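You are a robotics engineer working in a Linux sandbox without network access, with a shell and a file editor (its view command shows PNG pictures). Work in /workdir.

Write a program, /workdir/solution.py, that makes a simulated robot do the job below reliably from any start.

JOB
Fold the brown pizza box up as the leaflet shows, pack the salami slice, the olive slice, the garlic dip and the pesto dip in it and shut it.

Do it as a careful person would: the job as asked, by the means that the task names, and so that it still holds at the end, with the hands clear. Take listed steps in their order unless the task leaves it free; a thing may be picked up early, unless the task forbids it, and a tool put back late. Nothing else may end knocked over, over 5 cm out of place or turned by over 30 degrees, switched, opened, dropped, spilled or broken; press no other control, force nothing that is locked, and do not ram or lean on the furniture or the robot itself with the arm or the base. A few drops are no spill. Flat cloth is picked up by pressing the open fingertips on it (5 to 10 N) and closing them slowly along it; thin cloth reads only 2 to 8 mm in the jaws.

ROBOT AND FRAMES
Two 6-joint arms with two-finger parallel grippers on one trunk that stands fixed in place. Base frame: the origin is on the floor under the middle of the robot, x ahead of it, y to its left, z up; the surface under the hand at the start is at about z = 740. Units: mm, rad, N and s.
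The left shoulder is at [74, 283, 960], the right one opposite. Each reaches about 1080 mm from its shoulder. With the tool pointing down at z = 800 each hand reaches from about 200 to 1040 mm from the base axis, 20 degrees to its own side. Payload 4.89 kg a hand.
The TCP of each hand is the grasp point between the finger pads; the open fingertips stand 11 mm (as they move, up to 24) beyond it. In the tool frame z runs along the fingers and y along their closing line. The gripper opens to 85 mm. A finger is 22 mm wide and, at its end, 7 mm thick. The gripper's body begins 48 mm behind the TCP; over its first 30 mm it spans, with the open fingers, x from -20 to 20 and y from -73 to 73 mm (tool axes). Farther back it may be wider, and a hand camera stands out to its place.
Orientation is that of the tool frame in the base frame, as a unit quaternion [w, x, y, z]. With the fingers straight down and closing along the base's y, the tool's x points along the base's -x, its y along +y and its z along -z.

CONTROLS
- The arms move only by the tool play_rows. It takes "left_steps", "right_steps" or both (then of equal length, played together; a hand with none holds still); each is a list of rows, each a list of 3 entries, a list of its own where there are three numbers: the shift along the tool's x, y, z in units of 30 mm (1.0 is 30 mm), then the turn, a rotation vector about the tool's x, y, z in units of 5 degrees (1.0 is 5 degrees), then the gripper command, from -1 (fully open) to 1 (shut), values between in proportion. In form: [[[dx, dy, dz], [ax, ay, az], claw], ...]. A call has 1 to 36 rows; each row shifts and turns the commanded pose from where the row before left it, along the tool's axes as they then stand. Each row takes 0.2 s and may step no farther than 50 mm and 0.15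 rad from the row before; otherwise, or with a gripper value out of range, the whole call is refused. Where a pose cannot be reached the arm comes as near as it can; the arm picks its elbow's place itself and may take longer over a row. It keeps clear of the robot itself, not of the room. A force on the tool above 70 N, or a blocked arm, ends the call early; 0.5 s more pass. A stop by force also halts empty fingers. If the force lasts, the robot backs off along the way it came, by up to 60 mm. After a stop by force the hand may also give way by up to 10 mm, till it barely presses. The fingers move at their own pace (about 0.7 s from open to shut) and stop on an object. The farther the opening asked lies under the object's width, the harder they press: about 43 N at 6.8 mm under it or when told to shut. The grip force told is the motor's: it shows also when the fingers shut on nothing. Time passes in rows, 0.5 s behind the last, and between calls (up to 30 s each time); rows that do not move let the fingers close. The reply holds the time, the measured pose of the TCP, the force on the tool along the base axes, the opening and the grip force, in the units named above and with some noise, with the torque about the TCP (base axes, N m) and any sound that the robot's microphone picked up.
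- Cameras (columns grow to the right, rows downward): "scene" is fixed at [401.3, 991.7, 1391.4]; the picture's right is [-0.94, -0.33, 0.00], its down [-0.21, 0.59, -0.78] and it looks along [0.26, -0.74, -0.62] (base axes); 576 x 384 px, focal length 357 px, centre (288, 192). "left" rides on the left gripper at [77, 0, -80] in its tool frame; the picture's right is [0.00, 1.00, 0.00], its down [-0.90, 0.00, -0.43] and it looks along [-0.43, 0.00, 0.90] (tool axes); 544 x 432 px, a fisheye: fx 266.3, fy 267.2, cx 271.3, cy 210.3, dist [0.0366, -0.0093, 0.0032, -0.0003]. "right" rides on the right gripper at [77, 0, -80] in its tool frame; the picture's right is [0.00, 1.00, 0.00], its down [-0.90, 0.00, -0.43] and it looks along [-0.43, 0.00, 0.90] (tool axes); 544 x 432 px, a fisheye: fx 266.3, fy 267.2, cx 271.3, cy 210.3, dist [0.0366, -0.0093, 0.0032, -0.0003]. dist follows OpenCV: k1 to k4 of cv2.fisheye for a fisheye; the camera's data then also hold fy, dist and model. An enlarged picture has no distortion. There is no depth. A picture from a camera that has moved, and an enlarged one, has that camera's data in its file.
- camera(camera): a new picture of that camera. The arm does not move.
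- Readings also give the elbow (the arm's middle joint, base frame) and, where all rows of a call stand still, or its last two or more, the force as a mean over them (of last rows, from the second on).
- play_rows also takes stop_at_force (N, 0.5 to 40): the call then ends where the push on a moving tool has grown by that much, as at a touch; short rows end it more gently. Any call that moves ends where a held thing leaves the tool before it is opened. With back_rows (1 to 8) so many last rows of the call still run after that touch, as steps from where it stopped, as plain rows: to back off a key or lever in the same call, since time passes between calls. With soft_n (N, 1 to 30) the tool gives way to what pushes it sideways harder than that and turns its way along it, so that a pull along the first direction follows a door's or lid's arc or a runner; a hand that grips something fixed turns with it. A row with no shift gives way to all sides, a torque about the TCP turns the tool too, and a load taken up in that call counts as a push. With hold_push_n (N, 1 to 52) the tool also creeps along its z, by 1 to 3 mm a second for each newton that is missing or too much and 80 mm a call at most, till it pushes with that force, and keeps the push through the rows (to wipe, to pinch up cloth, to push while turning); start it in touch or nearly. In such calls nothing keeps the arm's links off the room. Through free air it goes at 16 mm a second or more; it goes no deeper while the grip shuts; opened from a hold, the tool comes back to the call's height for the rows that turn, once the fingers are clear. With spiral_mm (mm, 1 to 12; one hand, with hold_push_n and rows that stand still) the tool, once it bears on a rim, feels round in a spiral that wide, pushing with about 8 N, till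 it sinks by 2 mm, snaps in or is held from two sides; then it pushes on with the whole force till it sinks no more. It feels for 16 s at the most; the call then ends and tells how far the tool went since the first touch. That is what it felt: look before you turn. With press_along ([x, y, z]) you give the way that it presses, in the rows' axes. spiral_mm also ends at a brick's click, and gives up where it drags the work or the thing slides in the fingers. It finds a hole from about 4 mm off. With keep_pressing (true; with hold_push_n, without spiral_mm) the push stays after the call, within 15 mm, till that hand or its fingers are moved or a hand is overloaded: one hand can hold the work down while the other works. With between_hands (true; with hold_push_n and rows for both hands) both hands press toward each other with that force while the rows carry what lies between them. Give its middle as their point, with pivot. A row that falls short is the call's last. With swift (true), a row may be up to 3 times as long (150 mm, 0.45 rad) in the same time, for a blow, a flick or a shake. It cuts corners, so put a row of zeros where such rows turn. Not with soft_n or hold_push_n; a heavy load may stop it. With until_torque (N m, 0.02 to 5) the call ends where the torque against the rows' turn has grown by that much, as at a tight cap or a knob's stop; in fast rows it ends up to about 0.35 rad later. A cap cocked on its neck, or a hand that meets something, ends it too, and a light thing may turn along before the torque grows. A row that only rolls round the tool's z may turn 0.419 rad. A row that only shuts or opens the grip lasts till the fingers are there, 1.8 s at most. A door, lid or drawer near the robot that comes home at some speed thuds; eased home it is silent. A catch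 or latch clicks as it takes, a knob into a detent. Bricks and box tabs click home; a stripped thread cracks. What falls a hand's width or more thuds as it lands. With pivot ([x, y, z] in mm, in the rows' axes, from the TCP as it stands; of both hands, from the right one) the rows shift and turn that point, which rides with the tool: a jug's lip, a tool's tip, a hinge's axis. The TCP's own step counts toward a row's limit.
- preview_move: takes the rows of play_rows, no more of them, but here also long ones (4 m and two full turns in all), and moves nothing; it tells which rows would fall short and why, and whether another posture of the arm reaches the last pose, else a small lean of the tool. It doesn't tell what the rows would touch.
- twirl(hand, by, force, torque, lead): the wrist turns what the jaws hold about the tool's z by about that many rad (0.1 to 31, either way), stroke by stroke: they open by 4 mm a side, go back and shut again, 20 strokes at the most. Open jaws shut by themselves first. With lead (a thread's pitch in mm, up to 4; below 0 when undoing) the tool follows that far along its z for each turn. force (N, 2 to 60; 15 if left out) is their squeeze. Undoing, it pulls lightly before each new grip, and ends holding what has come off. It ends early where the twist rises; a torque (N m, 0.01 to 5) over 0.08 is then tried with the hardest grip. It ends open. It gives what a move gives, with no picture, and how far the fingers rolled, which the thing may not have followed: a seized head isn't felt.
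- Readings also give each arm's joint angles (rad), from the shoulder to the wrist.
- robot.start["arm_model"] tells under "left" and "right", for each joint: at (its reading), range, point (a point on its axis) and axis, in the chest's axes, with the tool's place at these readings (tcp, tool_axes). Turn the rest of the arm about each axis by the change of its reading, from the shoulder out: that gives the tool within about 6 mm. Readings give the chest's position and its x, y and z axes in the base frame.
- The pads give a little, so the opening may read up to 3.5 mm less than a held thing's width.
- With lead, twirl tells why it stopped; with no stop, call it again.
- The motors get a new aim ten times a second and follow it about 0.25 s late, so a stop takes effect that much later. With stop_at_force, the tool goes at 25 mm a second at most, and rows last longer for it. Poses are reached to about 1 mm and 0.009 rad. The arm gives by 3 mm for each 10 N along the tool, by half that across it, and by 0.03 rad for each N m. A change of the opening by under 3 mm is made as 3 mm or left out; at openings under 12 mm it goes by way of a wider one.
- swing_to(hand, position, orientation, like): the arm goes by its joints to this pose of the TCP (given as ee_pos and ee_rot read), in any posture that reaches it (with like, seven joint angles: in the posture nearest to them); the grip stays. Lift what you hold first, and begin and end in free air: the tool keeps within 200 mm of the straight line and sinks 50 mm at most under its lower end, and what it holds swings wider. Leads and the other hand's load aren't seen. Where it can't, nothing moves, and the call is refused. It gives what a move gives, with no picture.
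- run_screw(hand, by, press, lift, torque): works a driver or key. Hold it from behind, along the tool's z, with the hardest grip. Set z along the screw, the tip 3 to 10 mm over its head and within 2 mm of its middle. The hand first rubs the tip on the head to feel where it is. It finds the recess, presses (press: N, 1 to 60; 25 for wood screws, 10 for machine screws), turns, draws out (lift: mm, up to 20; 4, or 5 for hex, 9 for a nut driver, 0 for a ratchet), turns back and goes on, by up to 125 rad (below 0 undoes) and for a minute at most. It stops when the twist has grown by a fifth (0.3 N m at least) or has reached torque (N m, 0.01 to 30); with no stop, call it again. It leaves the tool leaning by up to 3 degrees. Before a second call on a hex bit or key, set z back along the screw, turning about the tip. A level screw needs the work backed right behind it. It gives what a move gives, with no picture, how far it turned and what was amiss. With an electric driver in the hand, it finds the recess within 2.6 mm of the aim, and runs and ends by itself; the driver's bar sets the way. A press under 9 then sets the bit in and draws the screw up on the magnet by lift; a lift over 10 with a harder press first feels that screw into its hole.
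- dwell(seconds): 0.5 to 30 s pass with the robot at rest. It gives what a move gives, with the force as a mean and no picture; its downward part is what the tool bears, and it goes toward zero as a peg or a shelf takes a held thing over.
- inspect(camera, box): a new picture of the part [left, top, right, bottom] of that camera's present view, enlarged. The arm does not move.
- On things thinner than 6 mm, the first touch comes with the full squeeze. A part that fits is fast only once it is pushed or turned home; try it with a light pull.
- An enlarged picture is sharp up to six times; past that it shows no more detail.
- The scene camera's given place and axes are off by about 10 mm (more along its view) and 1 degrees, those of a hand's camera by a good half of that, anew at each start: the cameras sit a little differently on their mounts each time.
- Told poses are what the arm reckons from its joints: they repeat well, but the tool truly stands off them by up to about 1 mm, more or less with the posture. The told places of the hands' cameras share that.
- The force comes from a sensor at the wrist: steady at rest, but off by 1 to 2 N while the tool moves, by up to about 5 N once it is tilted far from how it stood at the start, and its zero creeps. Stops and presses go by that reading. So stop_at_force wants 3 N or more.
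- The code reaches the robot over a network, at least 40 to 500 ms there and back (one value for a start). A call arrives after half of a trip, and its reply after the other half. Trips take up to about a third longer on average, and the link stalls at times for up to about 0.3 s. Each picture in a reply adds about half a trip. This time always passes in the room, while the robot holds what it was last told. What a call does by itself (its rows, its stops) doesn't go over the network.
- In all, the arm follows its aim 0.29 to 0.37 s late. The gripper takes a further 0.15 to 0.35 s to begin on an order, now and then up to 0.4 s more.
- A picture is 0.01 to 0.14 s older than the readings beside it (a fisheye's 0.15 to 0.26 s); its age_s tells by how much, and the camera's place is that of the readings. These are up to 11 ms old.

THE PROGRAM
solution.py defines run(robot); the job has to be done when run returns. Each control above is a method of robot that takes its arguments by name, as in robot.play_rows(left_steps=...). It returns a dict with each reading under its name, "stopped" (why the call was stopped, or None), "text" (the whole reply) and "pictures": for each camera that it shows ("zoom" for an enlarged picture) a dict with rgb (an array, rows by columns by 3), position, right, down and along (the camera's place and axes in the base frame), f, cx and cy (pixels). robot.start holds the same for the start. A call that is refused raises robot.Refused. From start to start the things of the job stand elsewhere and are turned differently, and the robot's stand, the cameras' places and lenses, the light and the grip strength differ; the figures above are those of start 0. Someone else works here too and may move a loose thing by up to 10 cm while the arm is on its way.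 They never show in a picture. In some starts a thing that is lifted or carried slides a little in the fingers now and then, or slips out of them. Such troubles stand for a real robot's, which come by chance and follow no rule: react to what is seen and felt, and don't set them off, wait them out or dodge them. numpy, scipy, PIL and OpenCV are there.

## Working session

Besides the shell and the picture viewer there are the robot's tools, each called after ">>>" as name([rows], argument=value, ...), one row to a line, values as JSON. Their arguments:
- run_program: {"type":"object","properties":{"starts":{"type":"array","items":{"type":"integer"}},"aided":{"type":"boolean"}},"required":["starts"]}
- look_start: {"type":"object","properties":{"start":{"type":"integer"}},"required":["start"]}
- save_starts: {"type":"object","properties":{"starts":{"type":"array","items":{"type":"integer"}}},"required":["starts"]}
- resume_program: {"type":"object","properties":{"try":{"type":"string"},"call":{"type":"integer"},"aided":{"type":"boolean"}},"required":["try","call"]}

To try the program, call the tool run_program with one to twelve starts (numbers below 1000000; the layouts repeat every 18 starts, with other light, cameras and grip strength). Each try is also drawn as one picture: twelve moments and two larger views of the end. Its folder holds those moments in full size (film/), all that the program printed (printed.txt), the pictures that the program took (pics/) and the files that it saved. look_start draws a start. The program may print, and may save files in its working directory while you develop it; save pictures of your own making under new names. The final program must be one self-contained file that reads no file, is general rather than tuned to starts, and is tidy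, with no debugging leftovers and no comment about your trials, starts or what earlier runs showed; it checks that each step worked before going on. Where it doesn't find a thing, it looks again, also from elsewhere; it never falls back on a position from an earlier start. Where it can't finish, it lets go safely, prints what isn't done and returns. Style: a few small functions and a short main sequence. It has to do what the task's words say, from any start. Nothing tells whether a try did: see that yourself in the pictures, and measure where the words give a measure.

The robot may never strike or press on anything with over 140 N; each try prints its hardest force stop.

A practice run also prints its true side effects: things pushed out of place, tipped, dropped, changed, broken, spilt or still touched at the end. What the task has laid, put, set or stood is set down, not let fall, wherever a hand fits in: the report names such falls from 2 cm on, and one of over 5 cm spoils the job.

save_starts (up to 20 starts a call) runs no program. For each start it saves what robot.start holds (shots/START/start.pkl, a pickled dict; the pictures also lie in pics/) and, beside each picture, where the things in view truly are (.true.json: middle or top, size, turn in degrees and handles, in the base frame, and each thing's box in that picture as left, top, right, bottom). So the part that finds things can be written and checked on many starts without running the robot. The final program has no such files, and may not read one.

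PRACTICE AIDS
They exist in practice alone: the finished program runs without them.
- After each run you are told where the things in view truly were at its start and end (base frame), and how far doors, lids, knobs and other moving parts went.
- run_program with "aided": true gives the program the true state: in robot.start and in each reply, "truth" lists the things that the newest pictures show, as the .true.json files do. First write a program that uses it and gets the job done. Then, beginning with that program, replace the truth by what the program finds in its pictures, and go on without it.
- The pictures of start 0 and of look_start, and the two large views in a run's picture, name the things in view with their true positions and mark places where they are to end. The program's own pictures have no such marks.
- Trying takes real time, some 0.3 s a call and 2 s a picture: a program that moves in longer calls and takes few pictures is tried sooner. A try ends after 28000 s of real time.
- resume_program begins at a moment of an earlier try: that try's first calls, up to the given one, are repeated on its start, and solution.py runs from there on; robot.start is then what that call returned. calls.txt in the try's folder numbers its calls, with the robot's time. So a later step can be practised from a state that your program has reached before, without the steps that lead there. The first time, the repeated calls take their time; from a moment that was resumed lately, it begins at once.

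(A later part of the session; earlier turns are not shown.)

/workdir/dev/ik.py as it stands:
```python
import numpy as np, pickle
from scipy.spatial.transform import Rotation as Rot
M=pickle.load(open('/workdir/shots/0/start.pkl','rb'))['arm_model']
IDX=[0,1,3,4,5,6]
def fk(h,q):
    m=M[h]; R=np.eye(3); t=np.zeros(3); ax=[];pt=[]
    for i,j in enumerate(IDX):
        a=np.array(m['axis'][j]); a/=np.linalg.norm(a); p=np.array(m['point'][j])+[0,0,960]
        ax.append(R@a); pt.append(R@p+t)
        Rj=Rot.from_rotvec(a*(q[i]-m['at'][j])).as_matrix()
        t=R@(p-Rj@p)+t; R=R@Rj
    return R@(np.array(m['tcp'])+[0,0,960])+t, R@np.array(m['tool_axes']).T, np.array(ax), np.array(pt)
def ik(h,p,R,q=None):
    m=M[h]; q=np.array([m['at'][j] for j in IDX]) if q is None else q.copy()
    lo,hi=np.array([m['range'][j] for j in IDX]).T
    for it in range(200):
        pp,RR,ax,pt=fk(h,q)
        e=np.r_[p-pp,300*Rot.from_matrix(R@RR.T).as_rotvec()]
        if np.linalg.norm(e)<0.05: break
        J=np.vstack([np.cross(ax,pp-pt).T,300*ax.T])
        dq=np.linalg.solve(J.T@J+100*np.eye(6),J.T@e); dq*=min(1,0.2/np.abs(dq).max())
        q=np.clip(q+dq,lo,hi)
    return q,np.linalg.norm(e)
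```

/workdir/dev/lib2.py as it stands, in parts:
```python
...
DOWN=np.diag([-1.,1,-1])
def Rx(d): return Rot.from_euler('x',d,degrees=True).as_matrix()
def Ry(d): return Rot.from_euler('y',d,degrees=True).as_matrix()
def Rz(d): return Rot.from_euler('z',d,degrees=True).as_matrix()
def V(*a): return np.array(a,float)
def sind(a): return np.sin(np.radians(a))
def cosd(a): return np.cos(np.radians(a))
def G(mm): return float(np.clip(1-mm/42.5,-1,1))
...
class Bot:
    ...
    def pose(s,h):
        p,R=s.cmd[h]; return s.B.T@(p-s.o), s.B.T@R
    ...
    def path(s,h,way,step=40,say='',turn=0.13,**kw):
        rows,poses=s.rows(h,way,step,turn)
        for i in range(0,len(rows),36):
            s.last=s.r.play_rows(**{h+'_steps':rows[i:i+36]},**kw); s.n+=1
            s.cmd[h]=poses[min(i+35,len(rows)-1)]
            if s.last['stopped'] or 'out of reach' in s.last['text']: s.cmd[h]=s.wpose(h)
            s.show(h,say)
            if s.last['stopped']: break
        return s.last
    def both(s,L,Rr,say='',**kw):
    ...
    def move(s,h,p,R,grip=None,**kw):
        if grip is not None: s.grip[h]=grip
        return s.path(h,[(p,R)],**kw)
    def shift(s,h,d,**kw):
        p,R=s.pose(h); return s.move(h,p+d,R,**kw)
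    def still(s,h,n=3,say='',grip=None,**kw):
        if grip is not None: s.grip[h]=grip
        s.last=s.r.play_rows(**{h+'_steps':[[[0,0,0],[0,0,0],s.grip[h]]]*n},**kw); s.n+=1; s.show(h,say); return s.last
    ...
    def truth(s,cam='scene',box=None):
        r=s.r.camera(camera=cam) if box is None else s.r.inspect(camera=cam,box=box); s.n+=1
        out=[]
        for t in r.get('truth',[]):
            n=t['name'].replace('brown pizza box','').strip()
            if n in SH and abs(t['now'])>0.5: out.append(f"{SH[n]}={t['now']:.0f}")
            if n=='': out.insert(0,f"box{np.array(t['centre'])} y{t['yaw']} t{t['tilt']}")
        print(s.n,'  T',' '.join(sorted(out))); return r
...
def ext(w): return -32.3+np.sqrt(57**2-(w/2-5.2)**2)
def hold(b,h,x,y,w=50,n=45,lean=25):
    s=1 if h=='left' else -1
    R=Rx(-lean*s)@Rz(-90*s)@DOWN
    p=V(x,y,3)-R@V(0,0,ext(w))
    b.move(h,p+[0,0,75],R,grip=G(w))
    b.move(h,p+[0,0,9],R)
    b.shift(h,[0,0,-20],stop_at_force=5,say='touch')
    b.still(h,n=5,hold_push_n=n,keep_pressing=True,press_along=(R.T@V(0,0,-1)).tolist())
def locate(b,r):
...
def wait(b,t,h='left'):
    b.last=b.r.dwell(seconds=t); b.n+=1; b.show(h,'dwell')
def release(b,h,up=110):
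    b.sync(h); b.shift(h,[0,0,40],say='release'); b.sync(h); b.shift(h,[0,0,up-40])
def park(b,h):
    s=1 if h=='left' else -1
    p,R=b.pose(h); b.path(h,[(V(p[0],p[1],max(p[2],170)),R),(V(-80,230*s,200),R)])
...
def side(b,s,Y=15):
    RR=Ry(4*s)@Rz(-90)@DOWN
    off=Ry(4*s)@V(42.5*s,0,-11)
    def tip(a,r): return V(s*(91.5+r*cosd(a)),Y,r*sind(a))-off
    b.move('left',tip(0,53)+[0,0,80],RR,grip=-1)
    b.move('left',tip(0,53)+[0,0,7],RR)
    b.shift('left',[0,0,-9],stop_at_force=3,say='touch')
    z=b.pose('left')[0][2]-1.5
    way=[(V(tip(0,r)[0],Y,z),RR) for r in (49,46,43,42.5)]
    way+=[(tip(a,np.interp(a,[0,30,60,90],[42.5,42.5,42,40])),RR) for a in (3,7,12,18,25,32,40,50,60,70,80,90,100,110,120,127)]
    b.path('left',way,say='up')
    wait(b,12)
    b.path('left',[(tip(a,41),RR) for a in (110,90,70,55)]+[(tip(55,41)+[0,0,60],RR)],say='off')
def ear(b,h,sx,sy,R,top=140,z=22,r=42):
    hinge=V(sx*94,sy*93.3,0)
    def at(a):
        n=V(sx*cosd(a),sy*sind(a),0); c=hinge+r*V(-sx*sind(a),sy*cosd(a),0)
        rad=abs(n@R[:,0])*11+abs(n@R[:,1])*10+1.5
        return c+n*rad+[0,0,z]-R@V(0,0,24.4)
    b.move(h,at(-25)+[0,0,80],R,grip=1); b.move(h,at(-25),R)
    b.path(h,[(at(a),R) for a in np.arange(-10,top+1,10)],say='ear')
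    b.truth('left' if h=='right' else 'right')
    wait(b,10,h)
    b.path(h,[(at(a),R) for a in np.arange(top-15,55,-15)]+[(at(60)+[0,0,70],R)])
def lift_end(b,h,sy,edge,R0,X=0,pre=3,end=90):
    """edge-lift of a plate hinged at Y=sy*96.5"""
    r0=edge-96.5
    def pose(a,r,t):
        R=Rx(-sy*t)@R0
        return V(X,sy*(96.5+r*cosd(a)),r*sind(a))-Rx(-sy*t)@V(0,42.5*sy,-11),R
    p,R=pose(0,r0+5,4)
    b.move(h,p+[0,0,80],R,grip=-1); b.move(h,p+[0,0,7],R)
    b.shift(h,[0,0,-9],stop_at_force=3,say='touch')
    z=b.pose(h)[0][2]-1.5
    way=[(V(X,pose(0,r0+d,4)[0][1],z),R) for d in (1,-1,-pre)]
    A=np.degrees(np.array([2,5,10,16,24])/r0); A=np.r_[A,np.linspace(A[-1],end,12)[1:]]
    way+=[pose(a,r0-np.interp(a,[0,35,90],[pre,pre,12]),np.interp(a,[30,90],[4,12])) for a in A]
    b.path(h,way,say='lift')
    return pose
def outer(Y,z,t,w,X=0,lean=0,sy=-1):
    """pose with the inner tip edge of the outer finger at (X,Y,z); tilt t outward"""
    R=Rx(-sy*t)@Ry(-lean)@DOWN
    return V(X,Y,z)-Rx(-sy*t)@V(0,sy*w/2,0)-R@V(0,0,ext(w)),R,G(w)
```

```bash
cd /workdir; head -22 runs/019_start12/printed.txt | sed 's/box\[.*//'
```

```text
1   T LFE=79 LS=70 RFE=76 RS=72 
   at [771.2 235.6 740. ] 4.57
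4 touch r (0.2 -163.9 14.1) d (0.0 0.0 0.0) F (0.4 0.1 1.1) op 85.2 | (-4.1 -2.4 43.9) TOUCH
5 pass1 r (0.1 -153.9 39.5) d (0.1 -3.9 0.3) F (1.2 -8.8 1.5) op 85.6 | (-4.2 -1.1 43.8) 
6   T FW=6 IW=8 LFE=79 LS=70 RFE=76 RS=72 WT=9 
7 out r (-0.5 -168.0 20.8) d (-0.5 0.0 0.8) F (0.3 0.5 0.0) op 84.8 | (-4.5 -1.1 44.5) 
8   T LFE=79 LS=70 RFE=76 RS=72 
9 pass2 r (0.1 -128.3 64.4) d (0.1 -2.3 2.4) F (0.9 -5.4 4.5) op 85.6 | (-3.8 -1.2 43.8) 
10   T IW=48 LFE=79 LS=70 RFE=76 RS=72 WT=23 
11 wall r (-1.0 -58.1 54.1) d (-1.0 -0.1 0.1) F (1.2 -0.1 0.2) op 84.8 | (-4.0 -1.3 43.8) 
12   T IW=59 LFE=79 LS=70 RFE=76 RS=72 WT=7 
13   T IW=59 LFE=79 LS=70 RFE=76 RS=72 WT=7 
14 dwell r (-0.7 -58.2 53.9) d (-0.7 -0.2 -0.1) F (1.0 0.1 0.2) op 84.8 | (-4.3 -1.6 43.6) 
15 off r (-0.7 -105.2 132.8) d (-0.7 -0.2 -0.2) F (0.7 0.4 0.2) op 84.8 | (-3.1 -1.8 43.8) 
16   T IW=59 LFE=79 LS=70 RFE=76 RS=72 WT=7 
17 die r (-0.5 -182.1 67.5) d (-0.5 0.0 0.1) F (1.6 1.0 0.5) op 39.6 | (-4.0 -1.8 44.3) 
18   T IW=59 LFE=79 LS=70 RFE=76 RS=72 WT=7 
19   T IW=59 LFE=79 LS=70 RFE=76 RS=72 WT=7 
CHECK 19
20 -130,38,55 r (-0.5 -138.1 67.4) d (-0.5 -0.9 -0.0) F (2.4 -2.6 0.8) op 40.0 | (-3.9 -1.7 43.7) 
21   T FW=5 IW=106 LFE=79 LS=70 RFE=76 RS=72 WT=16 
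22 -115,38,55 r (-0.5 -123.2 68.0) d (-0.5 -1.0 0.6) F (1.6 -2.1 1.6) op 40.0 | (-4.0 -2.1 43.7) 
```

```bash
cd /workdir
cat > dev/exp.py <<'EOF'
def mid(Y,z,t,w,X=0,lean=0,sy=-1):
    """pose with the point between the fingertips at (X,Y,z)"""
    R=Rx(-sy*t)@Ry(-lean)@DOWN
    return V(X,Y,z)-R@V(0,0,ext(max(w,3))),R,G(w)
def run(robot):
    b=Bot(robot); b.grip['left']=G(50); locate(b,b.truth('right'))
    h='right'
    p,R,g=outer(-206,0,4,85)
    b.move(h,p+[0,0,80],R,grip=-1); b.move(h,p+[0,0,7],R)
    b.shift(h,[0,0,-9],stop_at_force=3,say='touch')
    dz=b.pose(h)[0][2]-1.5-p[2]
    way=[outer(Y,dz,4,85) for Y in (-201,-198,-195.5,-195)]
    arc=lambda a:outer(-148-np.interp(a,[30,90],[47,40])*cosd(a),np.interp(a,[30,90],[47,40])*sind(a),4,85)
    way+=[arc(a) for a in (3,7,12,18,25,32)]
    b.path(h,way,say='pass1'); b.truth('right')
    b.path(h,[arc(a) for a in (40,50,60,70,80,90)],say='90'); b.truth('right')
    b.path(h,[arc(a) for a in (70,50,30)]+[outer(-195,30,20,85)],say='off'); b.truth('right')
    # regrip
    def carry(fw,t,w=0,d=22):
        c=V(-96.5-50*cosd(fw),1.5+50*sind(fw)); a=90-t; m=(fw+a)/2
        c=c+7*V(-cosd(m),sind(m))+d*V(-cosd(a),sind(a))
        return mid(c[0],c[1],t,w)
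    b.path(h,[carry(0,25,60)],say='around'); b.still(h,n=5,grip=1,say='shut'); b.truth('right')
    for fws in ((4,8,13,20,30),(40,50,60),(70,80,90)):
        b.path(h,[carry(f,np.interp(f,[0,90],[25,0])) for f in fws],say=f'fw{fws[-1]}'); b.truth('right')
    wait(b,8,h)
    b.still(h,n=4,grip=G(60),say='open'); b.truth('right')
    b.path(h,[mid(-125,70,0,60),mid(-125,130,0,60)]); b.truth('left')
    b.path(h,[outer(-185,110,55,40),outer(-185,38,55,40)],say='die'); b.truth('left'); b.truth('scene')
    print('CHECK',b.n)
    for Y,z,t in [(-130,38,55),(-115,38,55),(-98,38,55),(-98,38,40),(-98,38,25),(-98,36,10),(-98,25,5)]:
        b.move(h,*outer(Y,z,t,40,lean=max(0,20-t)),say=f'{Y},{z},{t}',step=10); b.truth('left')
    for w in (30,22,16,12,0):
        b.path(h,[outer(-93-max(w,10)/2,20,0,max(w,10),lean=15)[:2]+(G(w),)]*4,say=f'w{w}'); b.truth('left')
    b.still(h,n=4,grip=G(40),say='open'); b.truth('left'); b.shift(h,[0,-20,100]); b.truth('left'); b.truth('right')
EOF
sed -i "s/if n=='': out.insert.*/if n=='' and False: pass/" dev/lib2.py
cat dev/lib2.py dev/exp.py > solution.py
```

```text
(no output)
```

>>> resume_program(try="runs/017_start12", call=51, aided=true)

```text
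start 12: the program ran to its end; ended at 215 s after 56 calls; force stops 0; side effects: pizza box is still touched; picture: runs/020_start12/film.png
truly, at the start (base frame, mm): brown pizza box middle [814.0, 304.0, 741.0], turned 33.0 degrees; salami slice middle [791.0, -80.0, 760.0], turned -78.0 degrees; brown pizza box inside top [813.0, 306.0, 743.0], turned 33.0 degrees; olive slice middle [871.0, -64.0, 760.0], turned -78.0 degrees; garlic dip middle [946.0, -13.0, 763.0], turned -78.0 degrees; pesto dip middle [999.0, -74.0, 763.0], turned -78.0 degrees; brown pizza box left lid wing middle [593.0, 449.0, 741.0], turned to 0.0 degrees (shut 90.0, open 0.0); bristle head middle [678.0, -325.0, 759.0], turned -90.0 degrees; soap valve middle [748.0, -255.0, 752.0], turned -90.0 degrees; brown pizza box left back ear middle [651.0, 343.0, 741.0], turned to 0.0 degrees (shut 90.0, open 0.0); pump spring middle [778.0, -325.0, 753.0], turned -90.0 degrees; brown pizza box lid middle [685.0, 504.0, 741.0], turned to -0.0 degrees (shut 90.0, open 0.0); brown pizza box back wall middle [748.0, 407.0, 741.0], turned to -0.0 degrees (shut 90.0, open 0.0); pump piston middle [848.0, -280.0, 754.0], turned -90.0 degrees; brown pizza box left side middle [716.0, 241.0, 741.0], turned to 0.0 degrees (shut 90.0, open 0.0); brown pizza box lid flap middle [624.0, 598.0, 741.0], turned to 0.0 degrees (shut 90.0, open 0.0)
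truly, at the end (base frame, mm): brown pizza box middle [773.0, 237.0, 741.0], turned 5.0 degrees; salami slice middle [791.0, -80.0, 760.0], turned -78.0 degrees; brown pizza box inside top [773.0, 238.0, 743.0], turned 5.0 degrees; olive slice middle [871.0, -64.0, 760.0], turned -78.0 degrees; garlic dip middle [946.0, -13.0, 763.0], turned -78.0 degrees; pesto dip middle [999.0, -74.0, 763.0], turned -78.0 degrees; brown pizza box back wall middle [764.0, 358.0, 742.0], turned to 0.6 degrees (shut 90.0, open 0.0); brown pizza box inner wall middle [783.0, 116.0, 811.0], turned to 49.4 degrees (shut 90.0, open 0.0); brown pizza box wall top middle [784.0, 109.0, 785.0], turned to 4.8 degrees (shut 90.0, open 0.0); brown pizza box left side middle [674.0, 229.0, 765.0], turned to 72.1 degrees (shut 90.0, open 0.0); brown pizza box left back ear middle [665.0, 350.0, 765.0], turned to 0.0 degrees (shut 90.0, open 0.0); brown pizza box right side middle [872.0, 245.0, 766.0], turned to 73.8 degrees (shut 90.0, open 0.0); brown pizza box right back ear middle [862.0, 366.0, 765.0], turned to 0.0 degrees (shut 90.0, open 0.0); brown pizza box front wall middle [782.0, 126.0, 762.0], turned to 54.1 degrees (shut 90.0, open 0.0); brown pizza box left front ear middle [710.0, 133.0, 774.0], turned to 79.0 degrees (shut 90.0, open 0.0); brown pizza box right front ear middle [852.0, 143.0, 773.0], turned to 76.3 degrees (shut 90.0, open 0.0)
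truly, parts that move: brown pizza box left lid wing turns from 90 (shut) to 0 (open) degrees: 0 at the start, 0 to 0 on the way, 0 at the end; brown pizza box left back ear turns from 90 (shut) to 0 (open) degrees: 0 at the start, 0 to 0.1 on the way, 0 at the end; brown pizza box lid turns from 90 (shut) to 0 (open) degrees: -0 at the start, -0 to -0 on the way, -0 at the end; brown pizza box back wall turns from 90 (shut) to 0 (open) degrees: -0 at the start, -0 to 2.1 on the way, 0.6 at the end; brown pizza box left side turns from 90 (shut) to 0 (open) degrees: 0 at the start, 0 to 76.3 on the way, 72.1 at the end; brown pizza box lid flap turns from 90 (shut) to 0 (open) degrees: 0 at the start, 0 to 0 on the way, 0 at the end; brown pizza box right front ear turns from 90 (shut) to 0 (open) degrees: 76.1 at the start, 76.1 to 113.6 on the way, 76.3 at the end; brown pizza box right side turns from 90 (shut) to 0 (open) degrees: 71.9 at the start, 69.6 to 76.4 on the way, 73.8 at the end
F (1.5 -2.4 -7.8) op 2.9 | (-4.0 -1.6 46.2) 
21 open r (-0.3 -97.1 105.5) d (-0.3 -0.6 0.4) F (0.9 0.0 0.7) op 60.0 | (-4.0 -1.1 43.7) 
22   T BW=1 FW=59 IW=24 LFE=79 LS=69 RFE=76 RS=70 WT=5
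24   T BW=1 FW=48 IW=24 LFE=79 LS=69 RFE=76 RS=70 WT=5
25 die r (0.2 -192.3 68.8) d (0.2 -0.2 1.4) F (1.6 0.6 0.3) op 40.0 | (-4.1 -1.5 43.4) 
26   T BW=1 FW=48 IW=24 LFE=79 LS=69 RFE=76 RS=70 WT=5
27   T BW=1 FW=48 IW=24 LFE=79 LS=69 RFE=76 RS=70 WT=5
CHECK 27
28 -130,38,55 r (0.4 -138.5 68.5) d (0.4 -1.3 1.1) F (1.8 -0.7 1.6) op 40.0 | (-4.2 -1.7 43.3) 
29   T BW=1 FW=72 IW=33 LFE=82 LS=69 RFE=82 RS=70 WT=6
30 -115,38,55 r (0.6 -122.7 68.7) d (0.6 -0.6 1.3) F (2.4 -1.1 1.5) op 40.0 | (-4.3 -1.1 43.1) 
31   T BW=1 FW=84 IW=33 LFE=87 LS=69 RFE=87 RS=70 WT=6
32 -98,38,55 r (0.1 -106.2 68.1) d (0.1 -1.1 0.7) F (1.8 -2.2 0.7) op 39.6 | (-3.9 -1.5 43.2) 
33   T BW=1 FW=94 IW=36 LFE=102 LS=69 RFE=102 RS=70 WT=8
34 -98,38,40 r (0.4 -98.9 71.5) d (0.4 -1.6 3.2) F (0.1 -3.1 3.6) op 40.0 | (-3.9 -1.3 43.2) 
35   T BW=1 FW=97 IW=47 LFE=110 LS=70 RFE=110 RS=70 WT=11
36 -98,38,25 r (0.5 -89.6 76.3) d (0.5 -0.1 9.2) F (-0.8 -1.8 13.5) op 41.5 | (-3.3 -1.7 42.0) 
37   T BW=1 FW=97 IW=53 LFE=114 LS=71 RFE=114 RS=71 WT=12
38 -98,36,10 r (-2.8 -82.0 67.3) d (1.1 0.2 5.8) F (3.6 0.4 6.3) op 42.8 | (-4.7 -1.5 44.8) 
39   T BW=1 FW=95 IW=58 LFE=109 LS=72 RFE=108 RS=72 WT=11
40 -98,25,5 r (-3.8 -80.8 58.3) d (2.1 -0.8 9.7) F (4.9 -2.3 14.2) op 44.4 | (-3.9 -1.4 44.8) 
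41   T BW=1 FW=95 IW=59 LFE=109 LS=73 RFE=109 RS=73 WT=11
42 w30 r (-4.3 -89.4 59.6) d (1.8 3.6 16.6) F (4.6 7.2 23.9) op 38.4 | (-3.9 -1.7 44.2) 
43   T BW=1 FW=84 IW=76 LFE=96 LS=73 RFE=95 RS=73 WT=7
44 w22 r (-4.1 -92.6 58.0) d (2.2 0.4 14.4) F (4.3 -1.0 21.6) op 38.9 | (-4.2 -1.5 44.0) 
45   T BW=1 FW=81 IW=82 LFE=92 LS=75 RFE=91 RS=75 WT=8
46 w16 r (-4.3 -93.2 57.2) d (2.1 -0.2 13.4) F (4.3 -1.8 20.3) op 38.9 | (-4.1 -1.6 44.2) 
47   T BW=1 FW=80 IW=84 LFE=92 LS=76 RFE=91 RS=76 WT=8
48 w12 r (-4.3 -93.4 56.8) d (2.1 -0.4 12.9) F (4.1 -2.1 19.6) op 38.9 | (-4.7 -1.1 44.4) 
49   T BW=1 FW=80 IW=84 LFE=92 LS=76 RFE=91 RS=76 WT=8
50 w0 r (-4.1 -93.3 56.3) d (2.3 -0.3 12.4) F (4.0 -2.4 19.1) op 38.9 | (-4.4 -1.3 44.0) 
51   T BW=1 FW=80 IW=85 LFE=92 LS=76 RFE=91 RS=76 WT=8
52 open r (-4.4 -93.1 59.3) d (2.0 -0.1 15.4) F (-0.0 -0.1 5.4) op 44.4 | (-4.8 -1.3 44.5) 
53   T BW=1 FW=84 IW=75 LFE=90 LS=76 RFE=88 RS=76 WT=9
55   T BW=1 FW=54 IW=49 LFE=79 LS=72 RFE=76 RS=74 WT=5
56   T BW=1 FW=54 IW=49 LFE=79 LS=72 RFE=76 RS=74 WT=5
```

```bash
cd /workdir; head -28 runs/020_start12/printed.txt
```

```text
1   T LFE=79 LS=70 RFE=76 RS=72
   at [771.2 235.6 740. ] 4.57
4 touch r (0.0 -164.0 14.3) d (0.0 0.0 0.0) F (0.5 0.6 1.3) op 84.8 | (-4.3 -2.4 44.0) TOUCH
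5 pass1 r (0.9 -151.4 39.3) d (0.9 -5.4 0.8) F (0.1 -13.7 4.0) op 85.6 | (-3.9 -1.4 43.6) 
6   T FW=1 IW=15 LFE=79 LS=70 RFE=76 RS=72 WT=15
7 90 r (-0.2 -107.2 54.8) d (-0.2 -0.9 1.1) F (0.4 -2.9 3.1) op 85.2 | (-4.5 -1.2 44.4) 
8   T IW=83 LFE=79 LS=70 RFE=76 RS=72 WT=13
9 off r (-0.0 -158.6 55.4) d (-0.0 0.2 0.7) F (0.8 0.4 0.4) op 84.8 | (-5.1 -0.3 44.2) 
10   T FW=1 IW=40 LFE=79 LS=70 RFE=76 RS=72 WT=5
11 around r (-0.3 -170.0 42.7) d (-0.3 -0.3 0.3) F (1.1 0.6 0.0) op 60.0 | (-4.0 -2.8 44.2) 
12 shut r (-0.2 -170.3 42.9) d (-0.2 -0.6 0.5) F (1.4 -1.3 0.2) op 2.9 | (-4.2 -2.2 43.8) 
13   T FW=3 IW=55 LFE=79 LS=70 RFE=76 RS=72 WT=8
14 fw30 r (-0.3 -155.7 73.0) d (-0.3 1.8 -3.6) F (2.7 4.6 -7.2) op 2.9 | (-4.3 -3.3 44.5) 
15   T FW=33 IW=35 LFE=79 LS=70 RFE=76 RS=72 WT=5
16 fw60 r (-0.1 -130.5 98.2) d (-0.1 0.0 0.7) F (-0.8 2.1 -8.2) op 2.9 | (-4.1 -1.4 46.4) 
17   T BW=2 FW=58 IW=20 LFE=79 LS=70 RFE=77 RS=72 WT=2
18 fw90 r (1.0 -98.9 105.3) d (1.0 -2.4 0.2) F (0.2 -3.2 -7.6) op 3.1 | (-3.8 -2.0 46.1) 
19   T BW=2 FW=85 IW=4 LFE=88 LS=69 RFE=88 RS=70 WT=1
20 dwell r (1.1 -98.4 105.1) d (1.1 -1.9 0.0) F (1.5 -2.4 -7.8) op 2.9 | (-4.0 -1.6 46.2) 
21 open r (-0.3 -97.1 105.5) d (-0.3 -0.6 0.4) F (0.9 0.0 0.7) op 60.0 | (-4.0 -1.1 43.7) 
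22   T BW=1 FW=59 IW=24 LFE=79 LS=69 RFE=76 RS=70 WT=5
24   T BW=1 FW=48 IW=24 LFE=79 LS=69 RFE=76 RS=70 WT=5
25 die r (0.2 -192.3 68.8) d (0.2 -0.2 1.4) F (1.6 0.6 0.3) op 40.0 | (-4.1 -1.5 43.4) 
26   T BW=1 FW=48 IW=24 LFE=79 LS=69 RFE=76 RS=70 WT=5
27   T BW=1 FW=48 IW=24 LFE=79 LS=69 RFE=76 RS=70 WT=5
CHECK 27
28 -130,38,55 r (0.4 -138.5 68.5) d (0.4 -1.3 1.1) F (1.8 -0.7 1.6) op 40.0 | (-4.2 -1.7 43.3) 
29   T BW=1 FW=72 IW=33 LFE=82 LS=69 RFE=82 RS=70 WT=6
```

```bash
cd /workdir; cat > dev/exp.py <<'EOF'
def side(b,s,Y=15):
    RR=Ry(4*s)@Rz(-90)@DOWN
    off=Ry(4*s)@V(42.5*s,0,-11)
    def tip(a,r): return V(s*(91.5+r*cosd(a)),Y,r*sind(a))-off
    b.move('left',tip(0,53)+[0,0,80],RR,grip=-1)
    b.move('left',tip(0,53)+[0,0,7],RR)
    b.shift('left',[0,0,-9],stop_at_force=3,say='touch')
    z=b.pose('left')[0][2]-1.5
    way=[(V(tip(0,r)[0],Y,z),RR) for r in (49,46,43,42.5)]
    way+=[(tip(a,np.interp(a,[0,30,60,90],[42.5,42.5,42,40])),RR) for a in (3,7,12,18,25,32,40,50,60,70,80,90,100,110,120,127)]
    b.path('left',way,say='up'); b.truth('right')
    for a in (135,142,148,152):
        b.path('left',[(tip(a,40),RR)],say=f'{a}'); b.truth('right')
    wait(b,12); b.truth('right')
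    b.path('left',[(tip(a,41),RR) for a in (135,120,105,90,70)]+[(tip(70,41)+[0,0,60],RR)],say='off')
def run(robot):
    b=Bot(robot); b.grip['right']=G(30); locate(b,b.truth('left'))
    side(b,1); locate(b,b.truth('right'))
    side(b,-1); locate(b,b.truth('right'))
EOF
cat dev/lib2.py dev/exp.py > solution.py
```

```text
(no output)
```

>>> resume_program(try="runs/016_start12", call=14, aided=true)

```text
start 12: the program ran to its end; ended at 88 s after 35 calls; force stops 0; side effects: pizza box is still touched; picture: runs/021_start12/film.png
truly, at the start (base frame, mm): brown pizza box middle [814.0, 304.0, 741.0], turned 33.0 degrees; salami slice middle [791.0, -80.0, 760.0], turned -78.0 degrees; brown pizza box inside top [813.0, 306.0, 743.0], turned 33.0 degrees; olive slice middle [871.0, -64.0, 760.0], turned -78.0 degrees; garlic dip middle [946.0, -13.0, 763.0], turned -78.0 degrees; pesto dip middle [999.0, -74.0, 763.0], turned -78.0 degrees; brown pizza box left lid wing middle [593.0, 449.0, 741.0], turned to 0.0 degrees (shut 90.0, open 0.0); bristle head middle [678.0, -325.0, 759.0], turned -90.0 degrees; soap valve middle [748.0, -255.0, 752.0], turned -90.0 degrees; brown pizza box left back ear middle [651.0, 343.0, 741.0], turned to 0.0 degrees (shut 90.0, open 0.0); pump spring middle [778.0, -325.0, 753.0], turned -90.0 degrees; brown pizza box lid middle [685.0, 504.0, 741.0], turned to -0.0 degrees (shut 90.0, open 0.0); brown pizza box back wall middle [748.0, 407.0, 741.0], turned to -0.0 degrees (shut 90.0, open 0.0); pump piston middle [848.0, -280.0, 754.0], turned -90.0 degrees; brown pizza box left side middle [716.0, 241.0, 741.0], turned to 0.0 degrees (shut 90.0, open 0.0); brown pizza box lid flap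 middle [624.0, 598.0, 741.0], turned to 0.0 degrees (shut 90.0, open 0.0)
truly, at the end (base frame, mm): brown pizza box middle [771.0, 235.0, 741.0], turned 5.0 degrees; salami slice middle [791.0, -80.0, 760.0], turned -78.0 degrees; brown pizza box inside top [771.0, 237.0, 743.0], turned 5.0 degrees; olive slice middle [871.0, -64.0, 760.0], turned -78.0 degrees; garlic dip middle [946.0, -13.0, 763.0], turned -78.0 degrees; pesto dip middle [999.0, -74.0, 763.0], turned -78.0 degrees; brown pizza box front wall middle [781.0, 114.0, 742.0], turned to 0.1 degrees (shut 90.0, open 0.0); brown pizza box left side middle [677.0, 228.0, 766.0], turned to 84.0 degrees (shut 90.0, open 0.0); brown pizza box right side middle [866.0, 243.0, 766.0], turned to 82.9 degrees (shut 90.0, open 0.0); brown pizza box wall top middle [783.0, 86.0, 742.0], turned to 0.4 degrees (shut 90.0, open 0.0); brown pizza box left front ear middle [687.0, 106.0, 766.0], turned to -0.5 degrees (shut 90.0, open 0.0); brown pizza box right front ear middle [876.0, 121.0, 766.0], turned to -0.5 degrees (shut 90.0, open 0.0); brown pizza box inner wall middle [786.0, 58.0, 742.0], turned to -0.0 degrees (shut 90.0, open 0.0); brown pizza box left back ear middle [667.0, 348.0, 766.0], turned to -0.5 degrees (shut 90.0, open 0.0); brown pizza box back wall middle [761.0, 357.0, 741.0], turned to 0.1 degrees (shut 90.0, open 0.0); brown pizza box right back ear middle [856.0, 364.0, 766.0], turned to -0.5 degrees (shut 90.0, open 0.0)
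truly, parts that move: brown pizza box left lid wing turns from 90 (shut) to 0 (open) degrees: 0 at the start, 0 to 0.2 on the way, 0.2 at the end; brown pizza box left back ear turns from 90 (shut) to 0 (open) degrees: 0 at the start, -13.4 to 0.1 on the way, -0.5 at the end; brown pizza box lid turns from 90 (shut) to 0 (open) degrees: -0 at the start, -0 to -0 on the way, 0 at the end; brown pizza box back wall turns from 90 (shut) to 0 (open) degrees: -0 at the start, -0.1 to 0.1 on the way, 0.1 at the end; brown pizza box left side turns from 90 (shut) to 0 (open) degrees: 0 at the start, 0 to 141 on the way, 84 at the end; brown pizza box lid flap turns from 90 (shut) to 0 (open) degrees: 0 at the start, 0 to 0 on the way, 0 at the end; brown pizza box right lid wing turns from 90 (shut) to 0 (open) degrees: 0 at the start, 0 to 0.1 on the way, 0.1 at the end; brown pizza box right back ear turns from 90 (shut) to 0 (open) degrees: 0 at the start, -9.9 to 0 on the way, -0.5 at the end
1   T 
   at [768.  234.8 740. ] 4.73
4 touch l (103.7 15.5 13.7) d (0.0 0.0 0.0) F (-0.3 -0.6 0.1) op 85.2 | (-7.9 -3.4 45.8) TOUCH
5 up l (27.0 14.6 48.2) d (1.2 -0.4 2.3) F (4.4 -0.6 4.4) op 85.2 | (-8.4 -2.7 45.7) 
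6   T RS=124
7 135 l (24.2 14.5 46.7) d (2.6 -0.5 4.5) F (9.9 -2.2 7.4) op 85.2 | (-12.0 -4.4 45.3) 
8   T RS=129
9 142 l (21.8 14.5 44.2) d (3.4 -0.5 5.6) F (11.5 -1.3 10.4) op 85.2 | (-16.0 -5.4 46.4) 
10   T RS=134
11 148 l (20.6 14.3 43.5) d (4.6 -0.7 8.4) F (15.3 -1.5 14.3) op 85.6 | (-18.3 -6.1 46.3) 
12   T RBE=-2 RFE=-2 RS=136
13 152 l (20.0 14.6 41.6) d (5.4 -0.4 8.9) F (15.2 -0.5 15.4) op 85.6 | (-20.6 -6.8 46.7) 
14   T RBE=-7 RFE=-7 RS=138
15 dwell l (19.5 14.9 41.2) d (5.0 -0.1 8.5) F (15.3 -0.6 14.2) op 85.6 | (-20.6 -6.0 46.3) 
16   T RBE=-10 RFE=-10 RS=139
17 off l (63.7 14.8 112.0) d (-0.2 -0.2 -0.5) F (0.4 0.1 -1.2) op 85.2 | (-5.8 -1.5 44.7) 
18   T RS=83
   at [768.2 235.4 740. ] 5.03
21 touch l (-103.1 14.9 11.9) d (-0.2 -0.1 -0.0) F (0.3 -0.2 0.1) op 85.2 | (-6.0 -1.1 45.2) 
22 up l (-26.2 15.0 48.3) d (-0.4 -0.0 2.4) F (-1.7 -0.6 4.3) op 85.2 | (-2.9 -1.2 43.9) 
23   T LS=122 RS=83
24 135 l (-22.7 14.9 45.8) d (-1.1 -0.1 3.6) F (-5.4 -1.0 7.2) op 85.2 | (1.4 0.4 43.4) 
25   T LS=129 RS=83
26 142 l (-20.1 14.6 43.3) d (-1.7 -0.4 4.7) F (-10.9 -0.8 10.5) op 85.6 | (7.2 2.9 42.6) 
27   T LBE=-1 LFE=-1 LS=135 RS=83
28 148 l (-18.6 14.4 42.3) d (-2.6 -0.6 7.2) F (-16.9 0.9 15.4) op 85.6 | (9.4 3.2 43.1) 
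29   T LBE=-6 LFE=-6 LS=138 RS=83
30 152 l (-17.4 14.3 41.2) d (-2.8 -0.7 8.5) F (-16.9 -0.2 17.8) op 85.6 | (10.5 3.4 42.3) 
31   T LBE=-11 LFE=-11 LS=140 RS=83
32 dwell l (-16.8 14.1 40.7) d (-2.3 -0.9 8.0) F (-16.1 -0.6 16.6) op 85.6 | (10.6 3.3 43.9) 
33   T LBE=-13 LFE=-13 LS=141 RS=83
34 off l (-64.6 15.4 112.3) d (-0.7 0.4 -0.2) F (0.4 -0.6 -0.2) op 85.2 | (-2.6 -2.2 47.0) 
35   T LS=84 RS=83
   at [771.4 235.6 740. ] 4.56
```

```bash
cd /workdir; python3 - <<'EOF'
s=open('/workdir/dev/lib2.py').read()
s=s.replace("(3,7,12,18,25,32,40,50,60,70,80,90,100,110,120,127)]","(3,7,12,18,25,32,40,50,60,70,80,90,100,110,120,130,140,147)]")
s=s.replace("for a in (110,90,70,55)]+[(tip(55,41)+[0,0,60],RR)]","for a in (130,110,90,70)]+[(tip(70,41)+[0,0,60],RR)]")
s+='''
def mid(Y,z,t,w,X=0,lean=0,sy=-1):
    R=Rx(-sy*t)@Ry(-lean)@DOWN
    return V(X,Y,z)-R@V(0,0,ext(max(w,3))),R,G(w)
def touch_edge(b,h,Y,sy=-1,X=0):
    p,R,g=outer(Y+sy*5.5,0,4,85,sy=sy,X=X)
    b.move(h,p+[0,0,80],R,grip=-1); b.move(h,p+[0,0,7],R)
    b.shift(h,[0,0,-9],stop_at_force=3,say='touch')
    dz=b.pose(h)[0][2]-1.5-p[2]
    return [outer(Y+sy*d,dz,4,85,sy=sy,X=X) for d in (0.5,-2.5,-5,-5.5)]
'''
open('/workdir/dev/lib2.py','w').write(s)
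EOF
cat > dev/exp.py <<'EOF'
def run(robot):
    b=Bot(robot); b.grip['right']=G(30); locate(b,b.truth('right'))
    release(b,'right'); park(b,'right')
    hold(b,'left',0,50,w=50); locate(b,b.truth('right'))
    h='right'
    ear(b,h,-1,-1,DOWN,top=142,r=36)
    ear(b,h,1,-1,Rz(35)@Ry(-27)@Rz(-35)@DOWN,top=150,r=36); locate(b,b.truth('right'))
    print('CHECK',b.n)
    way=touch_edge(b,h,-200.5)
    def arc(a,c=-148):
        r=np.interp(a,[30,90,150],[47,40,38]); return outer(c-r*cosd(a),r*sind(a)+np.interp(a,[90,150],[0,5]),4,85)
    b.path(h,way+[arc(a) for a in (3,7,12,18,25,32,40,50,60,70,80,90,105,120)],say='120'); b.truth('right')
    for a in (135,150,160):
        b.path(h,[arc(a)],say=f'{a}'); b.truth('right')
    wait(b,10,h); b.truth('right')
    b.path(h,[arc(a) for a in (140,120,100,80)]+[outer(-165,40,4,85)],say='off'); b.truth('right')
    print('CHECK',b.n)
EOF
cat dev/lib2.py dev/exp.py > solution.py
```

```text
(no output)
```

>>> resume_program(try="runs/021_start12", call=49, aided=true)

```text
start 12: the program ran to its end; ended at 168 s after 37 calls; force stops 1, the hardest at 70 N; side effects: pizza box is still touched; picture: runs/022_start12/film.png
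truly, at the start (base frame, mm): brown pizza box middle [814.0, 304.0, 741.0], turned 33.0 degrees; salami slice middle [791.0, -80.0, 760.0], turned -78.0 degrees; brown pizza box inside top [813.0, 306.0, 743.0], turned 33.0 degrees; olive slice middle [871.0, -64.0, 760.0], turned -78.0 degrees; garlic dip middle [946.0, -13.0, 763.0], turned -78.0 degrees; pesto dip middle [999.0, -74.0, 763.0], turned -78.0 degrees; brown pizza box left lid wing middle [593.0, 449.0, 741.0], turned to 0.0 degrees (shut 90.0, open 0.0); bristle head middle [678.0, -325.0, 759.0], turned -90.0 degrees; soap valve middle [748.0, -255.0, 752.0], turned -90.0 degrees; brown pizza box left back ear middle [651.0, 343.0, 741.0], turned to 0.0 degrees (shut 90.0, open 0.0); pump spring middle [778.0, -325.0, 753.0], turned -90.0 degrees; brown pizza box lid middle [685.0, 504.0, 741.0], turned to -0.0 degrees (shut 90.0, open 0.0); brown pizza box back wall middle [748.0, 407.0, 741.0], turned to -0.0 degrees (shut 90.0, open 0.0); pump piston middle [848.0, -280.0, 754.0], turned -90.0 degrees; brown pizza box left side middle [716.0, 241.0, 741.0], turned to 0.0 degrees (shut 90.0, open 0.0); brown pizza box lid flap middle [624.0, 598.0, 741.0], turned to 0.0 degrees (shut 90.0, open 0.0)
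truly, at the end (base frame, mm): brown pizza box middle [757.0, 255.0, 741.0], turned -5.0 degrees; salami slice middle [791.0, -80.0, 760.0], turned -78.0 degrees; brown pizza box inside top [758.0, 257.0, 743.0], turned -5.0 degrees; olive slice middle [871.0, -64.0, 760.0], turned -78.0 degrees; garlic dip middle [946.0, -13.0, 763.0], turned -78.0 degrees; pesto dip middle [999.0, -74.0, 763.0], turned -78.0 degrees; brown pizza box wall top middle [744.0, 105.0, 742.0], turned to -0.5 degrees (shut 90.0, open 0.0); brown pizza box front wall middle [746.0, 134.0, 742.0], turned to 0.5 degrees (shut 90.0, open 0.0); brown pizza box inner wall middle [741.0, 78.0, 742.0], turned to -0.5 degrees (shut 90.0, open 0.0); brown pizza box back wall middle [769.0, 376.0, 741.0], turned to 0.0 degrees (shut 90.0, open 0.0); brown pizza box left front ear middle [681.0, 163.0, 771.0], turned to 79.6 degrees (shut 90.0, open 0.0); brown pizza box right front ear middle [841.0, 125.0, 767.0], turned to 6.3 degrees (shut 90.0, open 0.0); brown pizza box right side middle [855.0, 246.0, 766.0], turned to 75.3 degrees (shut 90.0, open 0.0); brown pizza box left side middle [662.0, 264.0, 766.0], turned to 80.3 degrees (shut 90.0, open 0.0); brown pizza box right back ear middle [867.0, 367.0, 765.0], turned to -1.3 degrees (shut 90.0, open 0.0); brown pizza box left back ear middle [673.0, 385.0, 766.0], turned to -0.5 degrees (shut 90.0, open 0.0)
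truly, parts that move: brown pizza box left lid wing turns from 90 (shut) to 0 (open) degrees: 0 at the start, 0 to 0.2 on the way, 0.2 at the end; brown pizza box left back ear turns from 90 (shut) to 0 (open) degrees: 0 at the start, -13.4 to 0.1 on the way, -0.5 at the end; brown pizza box lid turns from 90 (shut) to 0 (open) degrees: -0 at the start, -0.2 to -0 on the way, -0 at the end; brown pizza box back wall turns from 90 (shut) to 0 (open) degrees: -0 at the start, -0 to 0.3 on the way, 0 at the end; brown pizza box left side turns from 90 (shut) to 0 (open) degrees: 0 at the start, 0 to 141 on the way, 80.3 at the end; brown pizza box lid flap turns from 90 (shut) to 0 (open) degrees: 0 at the start, 0 to 0 on the way, 0 at the end; brown pizza box front wall turns from 90 (shut) to 0 (open) degrees: 0 at the start, 0 to 0.5 on the way, 0.5 at the end; brown pizza box wall top turns from 90 (shut) to 0 (open) degrees: 0.4 at the start, -0.5 to 0.4 on the way, -0.5 at the end
1 -44.9 39.0) d (0.0 0.0 0.0) F (0.6 0.3 0.5) op 28.8 | (0.5 -0.3 -0.7) stopped in row 1 (right hand): the held thing left the tool; the commanded pose is now the measured one
7 touch l (-0.4 59.7 26.0) d (0.0 0.0 0.0) F (0.8 -1.5 -0.1) op 50.4 | (0.9 0.3 0.1) TOUCH
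9   T LS=84 RS=83
   at [771.2 235.2 740. ] 4.42
12 ear r (-57.3 -77.0 46.7) d (1.0 -0.7 0.3) F (1.0 -1.1 0.7) op 0.0 | (-7.2 -3.1 44.2) 
13   T LFE=135 LS=83 RS=83
14 dwell r (-57.3 -77.2 46.5) d (1.0 -0.9 0.1) F (0.7 -0.8 0.9) op 0.0 | (-6.5 -2.6 43.8) 
18 ear r (57.8 -79.2 50.0) d (0.0 0.0 0.0) F (3.5 1.3 3.5) op 0.0 | (-0.4 -1.2 3.5) stops so far: 1, the hardest at 70 N stopped in row 17 (left hand): the force on the tool passed its limit at 70 N (the readings are from after the stop); the commanded pose is now the measured one
19   T IW=1 LFE=80 LS=80 RBE=-1 RFE=1 RS=127
20 dwell r (57.9 -79.3 50.0) d (0.1 -0.1 0.0) F (3.5 0.4 3.6) op 0.0 | (-0.5 -1.4 3.6) stops so far: 1, the hardest at 70 N
21  r (61.0 -131.4 112.5) d (-0.6 -0.2 -1.2) F (1.5 0.3 0.8) op 0.0 | (-1.1 -2.2 4.0) stops so far: 1, the hardest at 70 N
22   T IW=1 LFE=80 LS=80 RBE=-1 RFE=6 RS=83
   at [754.  241.6 740. ] -4.73
CHECK 22
23  r (-0.6 -165.2 93.2) d (-0.6 -0.9 -0.5) F (0.8 0.2 0.4) op 84.8 | (-0.9 -2.6 4.4) stops so far: 1, the hardest at 70 N
24  r (-0.6 -165.0 20.4) d (-0.6 -0.7 -0.3) F (0.7 0.4 0.8) op 84.8 | (-0.8 -2.1 4.6) stops so far: 1, the hardest at 70 N
25 touch r (-0.7 -165.1 14.0) d (0.0 0.0 0.0) F (0.6 0.5 1.8) op 84.8 | (-0.4 -1.4 0.6) TOUCH
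26 120 r (-0.0 -87.2 50.3) d (-0.0 -0.3 0.3) F (0.8 -0.0 0.2) op 84.8 | (0.5 -0.6 2.0) stops so far: 1, the hardest at 70 N
27   T LFE=80 LS=80 RBE=-1 RFE=6 RS=75
28 135 r (0.0 -79.2 44.5) d (0.0 -0.0 -0.2) F (0.5 -0.3 0.5) op 84.8 | (0.3 -1.2 1.4) stops so far: 1, the hardest at 70 N
29   T LFE=80 LS=80 RBE=-1 RFE=6 RS=75
30 150 r (-0.3 -73.5 37.8) d (-0.3 -0.0 0.1) F (0.5 0.0 0.2) op 84.8 | (-0.1 -0.6 1.6) stops so far: 1, the hardest at 70 N
31   T LFE=80 LS=80 RBE=-1 RFE=6 RS=75
32 160 r (0.4 -70.2 32.0) d (0.4 0.4 0.3) F (0.4 0.0 1.1) op 84.8 | (0.2 -1.0 1.9) stops so far: 1, the hardest at 70 N
33   T LFE=80 LS=80 RBE=-1 RFE=6 RS=75
34 dwell r (0.3 -70.2 31.9) d (0.3 0.4 0.2) F (0.4 0.1 1.1) op 84.8 | (0.5 -1.0 1.7) stops so far: 1, the hardest at 70 N
35   T LFE=80 LS=80 RBE=-1 RFE=6 RS=75
36 off r (0.1 -123.4 53.8) d (0.1 -0.1 0.1) F (0.8 0.9 0.2) op 84.8 | (0.4 -0.9 1.7) stops so far: 1, the hardest at 70 N
37   T LFE=80 LS=80 RBE=-1 RFE=6 RS=75
CHECK 37
```

```bash
cd /workdir; cat >> dev/lib2.py <<'EOF'
def about(axis,deg): return Rot.from_rotvec(np.radians(deg)*np.asarray(axis,float)).as_matrix()
def axes(x,z): return np.column_stack([x,np.cross(z,x),z])
def ear_pose(sx,sy,a,lean,side=87,d=40,zt=22,flip=1):
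    S=Ry(sx*(90-side))
    u=V(-sx*sind(a),sy*cosd(a),0); up=V(0,0,1)
    z=-(up*cosd(lean)+u*sind(lean)); x=-(u*cosd(lean)-up*sind(lean))*flip
    tip=V(0,sy*93.3,zt)+u*(d-(35-zt)*sind(lean))
    return V(sx*91.5,0,1.5)+S@(tip-z*24.4),S@axes(x,z)
EOF
cat > dev/r2.py <<'EOF'
import sys; sys.path.insert(0,'/workdir/dev')
from ik import *
exec(open('/workdir/dev/lib2.py').read())
def run(name,h,poses,o,yaw):
    q=None; out=[]
    for p,R in poses:
        q,e=ik(h,V(*o,740)+Rz(yaw)@p,Rz(yaw)@R,q); out.append(f"{'X' if e>1 else ''}{q[2]:.2f}/{q[5]:.1f}")
        if e>1: q=None
    print(name,o,yaw,' '.join(out))
if __name__=='__main__':
  for o,yaw in (((755,225),0),((755,225),-10),((740,225),-10),((755,250),-10)):
    for lean in (10,20,30):
        run(f'far front {lean}','right',[ear_pose(1,-1,a,lean,flip=1) for a in (0,30,60,90,115,140)],o,yaw)
  o,yaw=(755,225),-10
  for flip in (1,-1):
    run(f'far front {flip}','right',[ear_pose(1,-1,a,20,flip=flip) for a in (0,30,60,90,115,140)],o,yaw)
    run(f'near front {flip}','right',[ear_pose(-1,-1,a,0,flip=flip) for a in (0,30,60,90,115,140)],o,yaw)
    run(f'far back {flip}','left',[ear_pose(1,1,a,0,flip=flip) for a in (0,30,60,90,115,140)],o,yaw)
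    run(f'near back {flip}','left',[ear_pose(-1,1,a,0,flip=flip) for a in (0,30,60,90,115,140)],o,yaw)
EOF
python3 dev/r2.py
```

```text
far front 10 (755, 225) 0 X0.03/2.0 0.51/2.5 X0.59/3.1 X0.44/3.1 X0.03/-2.2 X0.03/-1.7
far front 20 (755, 225) 0 0.43/1.9 0.80/2.5 X0.87/3.1 X0.72/3.1 0.31/-2.2 X0.03/-1.7
far front 30 (755, 225) 0 0.62/1.9 0.99/2.5 X1.06/3.1 X0.89/3.1 0.50/-2.1 X0.03/-1.7
far front 10 (755, 225) -10 0.57/2.1 0.75/2.7 X0.75/3.1 0.58/-2.5 0.13/-2.0 X0.03/-1.6
far front 20 (755, 225) -10 0.78/2.1 0.98/2.7 X0.98/3.1 0.78/-2.4 0.37/-2.0 X0.03/-1.5
far front 30 (755, 225) -10 0.93/2.1 1.15/2.7 X1.15/3.1 0.92/-2.4 0.48/-1.9 X0.03/-1.5
far front 10 (740, 225) -10 0.67/2.1 0.83/2.7 X0.83/3.1 0.67/-2.4 0.36/-2.0 X0.03/-1.5
far front 20 (740, 225) -10 0.86/2.1 1.05/2.7 X1.05/3.1 0.86/-2.4 0.50/-2.0 X0.03/-1.5
far front 30 (740, 225) -10 1.00/2.1 1.21/2.7 X1.20/3.1 0.98/-2.4 0.58/-1.9 X0.03/-1.5
far front 10 (755, 250) -10 0.44/2.2 0.65/2.7 X0.65/3.1 0.42/-2.4 X0.03/-2.0 X0.03/-1.5
far front 20 (755, 250) -10 0.70/2.1 0.91/2.7 X0.90/3.1 0.67/-2.4 X0.03/-1.9 X0.03/-1.5
far front 30 (755, 250) -10 0.86/2.1 1.09/2.7 X1.07/3.1 0.82/-2.4 0.23/-1.9 X0.03/-1.4
far front 1 (755, 225) -10 0.78/2.1 0.98/2.7 X0.98/3.1 0.78/-2.4 0.37/-2.0 X0.03/-1.5
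near front 1 (755, 225) -10 1.22/2.3 1.15/1.8 1.05/1.3 0.95/0.8 0.89/0.3 0.86/-0.1
far back 1 (755, 225) -10 0.98/1.3 1.08/1.9 1.16/2.4 1.18/2.9 X1.17/3.1 1.12/-2.4
near back 1 (755, 225) -10 1.81/1.3 1.75/0.7 1.71/0.3 1.69/-0.2 1.71/-0.7 1.74/-1.1
far front -1 (755, 225) -10 0.78/-1.0 0.98/-0.4 0.98/0.1 0.78/0.7 0.37/1.2 X0.03/1.6
near front -1 (755, 225) -10 1.22/-0.8 1.15/-1.4 1.05/-1.9 0.95/-2.4 0.89/-2.8 X0.86/-3.1
far back -1 (755, 225) -10 0.98/-1.8 1.09/-1.3 1.16/-0.7 1.18/-0.2 1.17/0.3 1.12/0.7
near back -1 (755, 225) -10 1.81/-1.9 1.75/-2.4 1.71/-2.9 X1.69/-3.1 1.71/2.5 1.74/2.1
```

```bash
cd /workdir; python3 - <<'EOF'
s=open('/workdir/dev/lib2.py').read()
i=s.index('def ear(b'); j=s.index('def lift_end')
s=s[:i]+'''def ear(b,h,sx,sy,lean=0,top=140,z=10,r=42):
    hinge=V(sx*92.5,sy*93.3,0)
    def at(a):
        R=Rx(lean*np.interp(a,[0,60],[1,.7]))@Ry(-lean*np.interp(a,[0,60],[0,.9]))@DOWN
        n=V(sx*cosd(a),sy*sind(a),0); c=hinge+r*V(-sx*sind(a),sy*cosd(a),0)
        rad=abs(n@R[:,0])*11+abs(n@R[:,1])*9+1.5
        return c+n*rad+[0,0,z]-R@V(0,0,24.4),R
    p,R=at(-25)
    b.move(h,p+[0,0,80],R,grip=1); b.move(h,p,R)
    b.path(h,[at(a) for a in np.arange(-10,31,10)],say='ear30')
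    b.truth('left' if h=='right' else 'right')
    b.path(h,[at(a) for a in np.arange(40,top+1,10)],say='ear')
    b.truth('left' if h=='right' else 'right')
    wait(b,10,h)
    p,R=at(60)
    b.path(h,[at(a) for a in np.arange(top-15,55,-15)]+[(p+[0,0,80],R)])
'''+s[j:]
s=s.replace("            if s.last['stopped']: break\n","            if 'passed its limit' in s.last['text']: raise SystemExit('force stop')\n            if s.last['stopped']: break\n")
open('/workdir/dev/lib2.py','w').write(s)
s=open('/workdir/dev/exp.py').read()
s=s.replace("ear(b,h,-1,-1,DOWN,top=142,r=36)","ear(b,h,-1,-1)").replace("ear(b,h,1,-1,Rz(35)@Ry(-27)@Rz(-35)@DOWN,top=150,r=36)","ear(b,h,1,-1,25)")
open('/workdir/dev/exp.py','w').write(s)
EOF
cat dev/lib2.py dev/exp.py > solution.py
```

```text
(no output)
```

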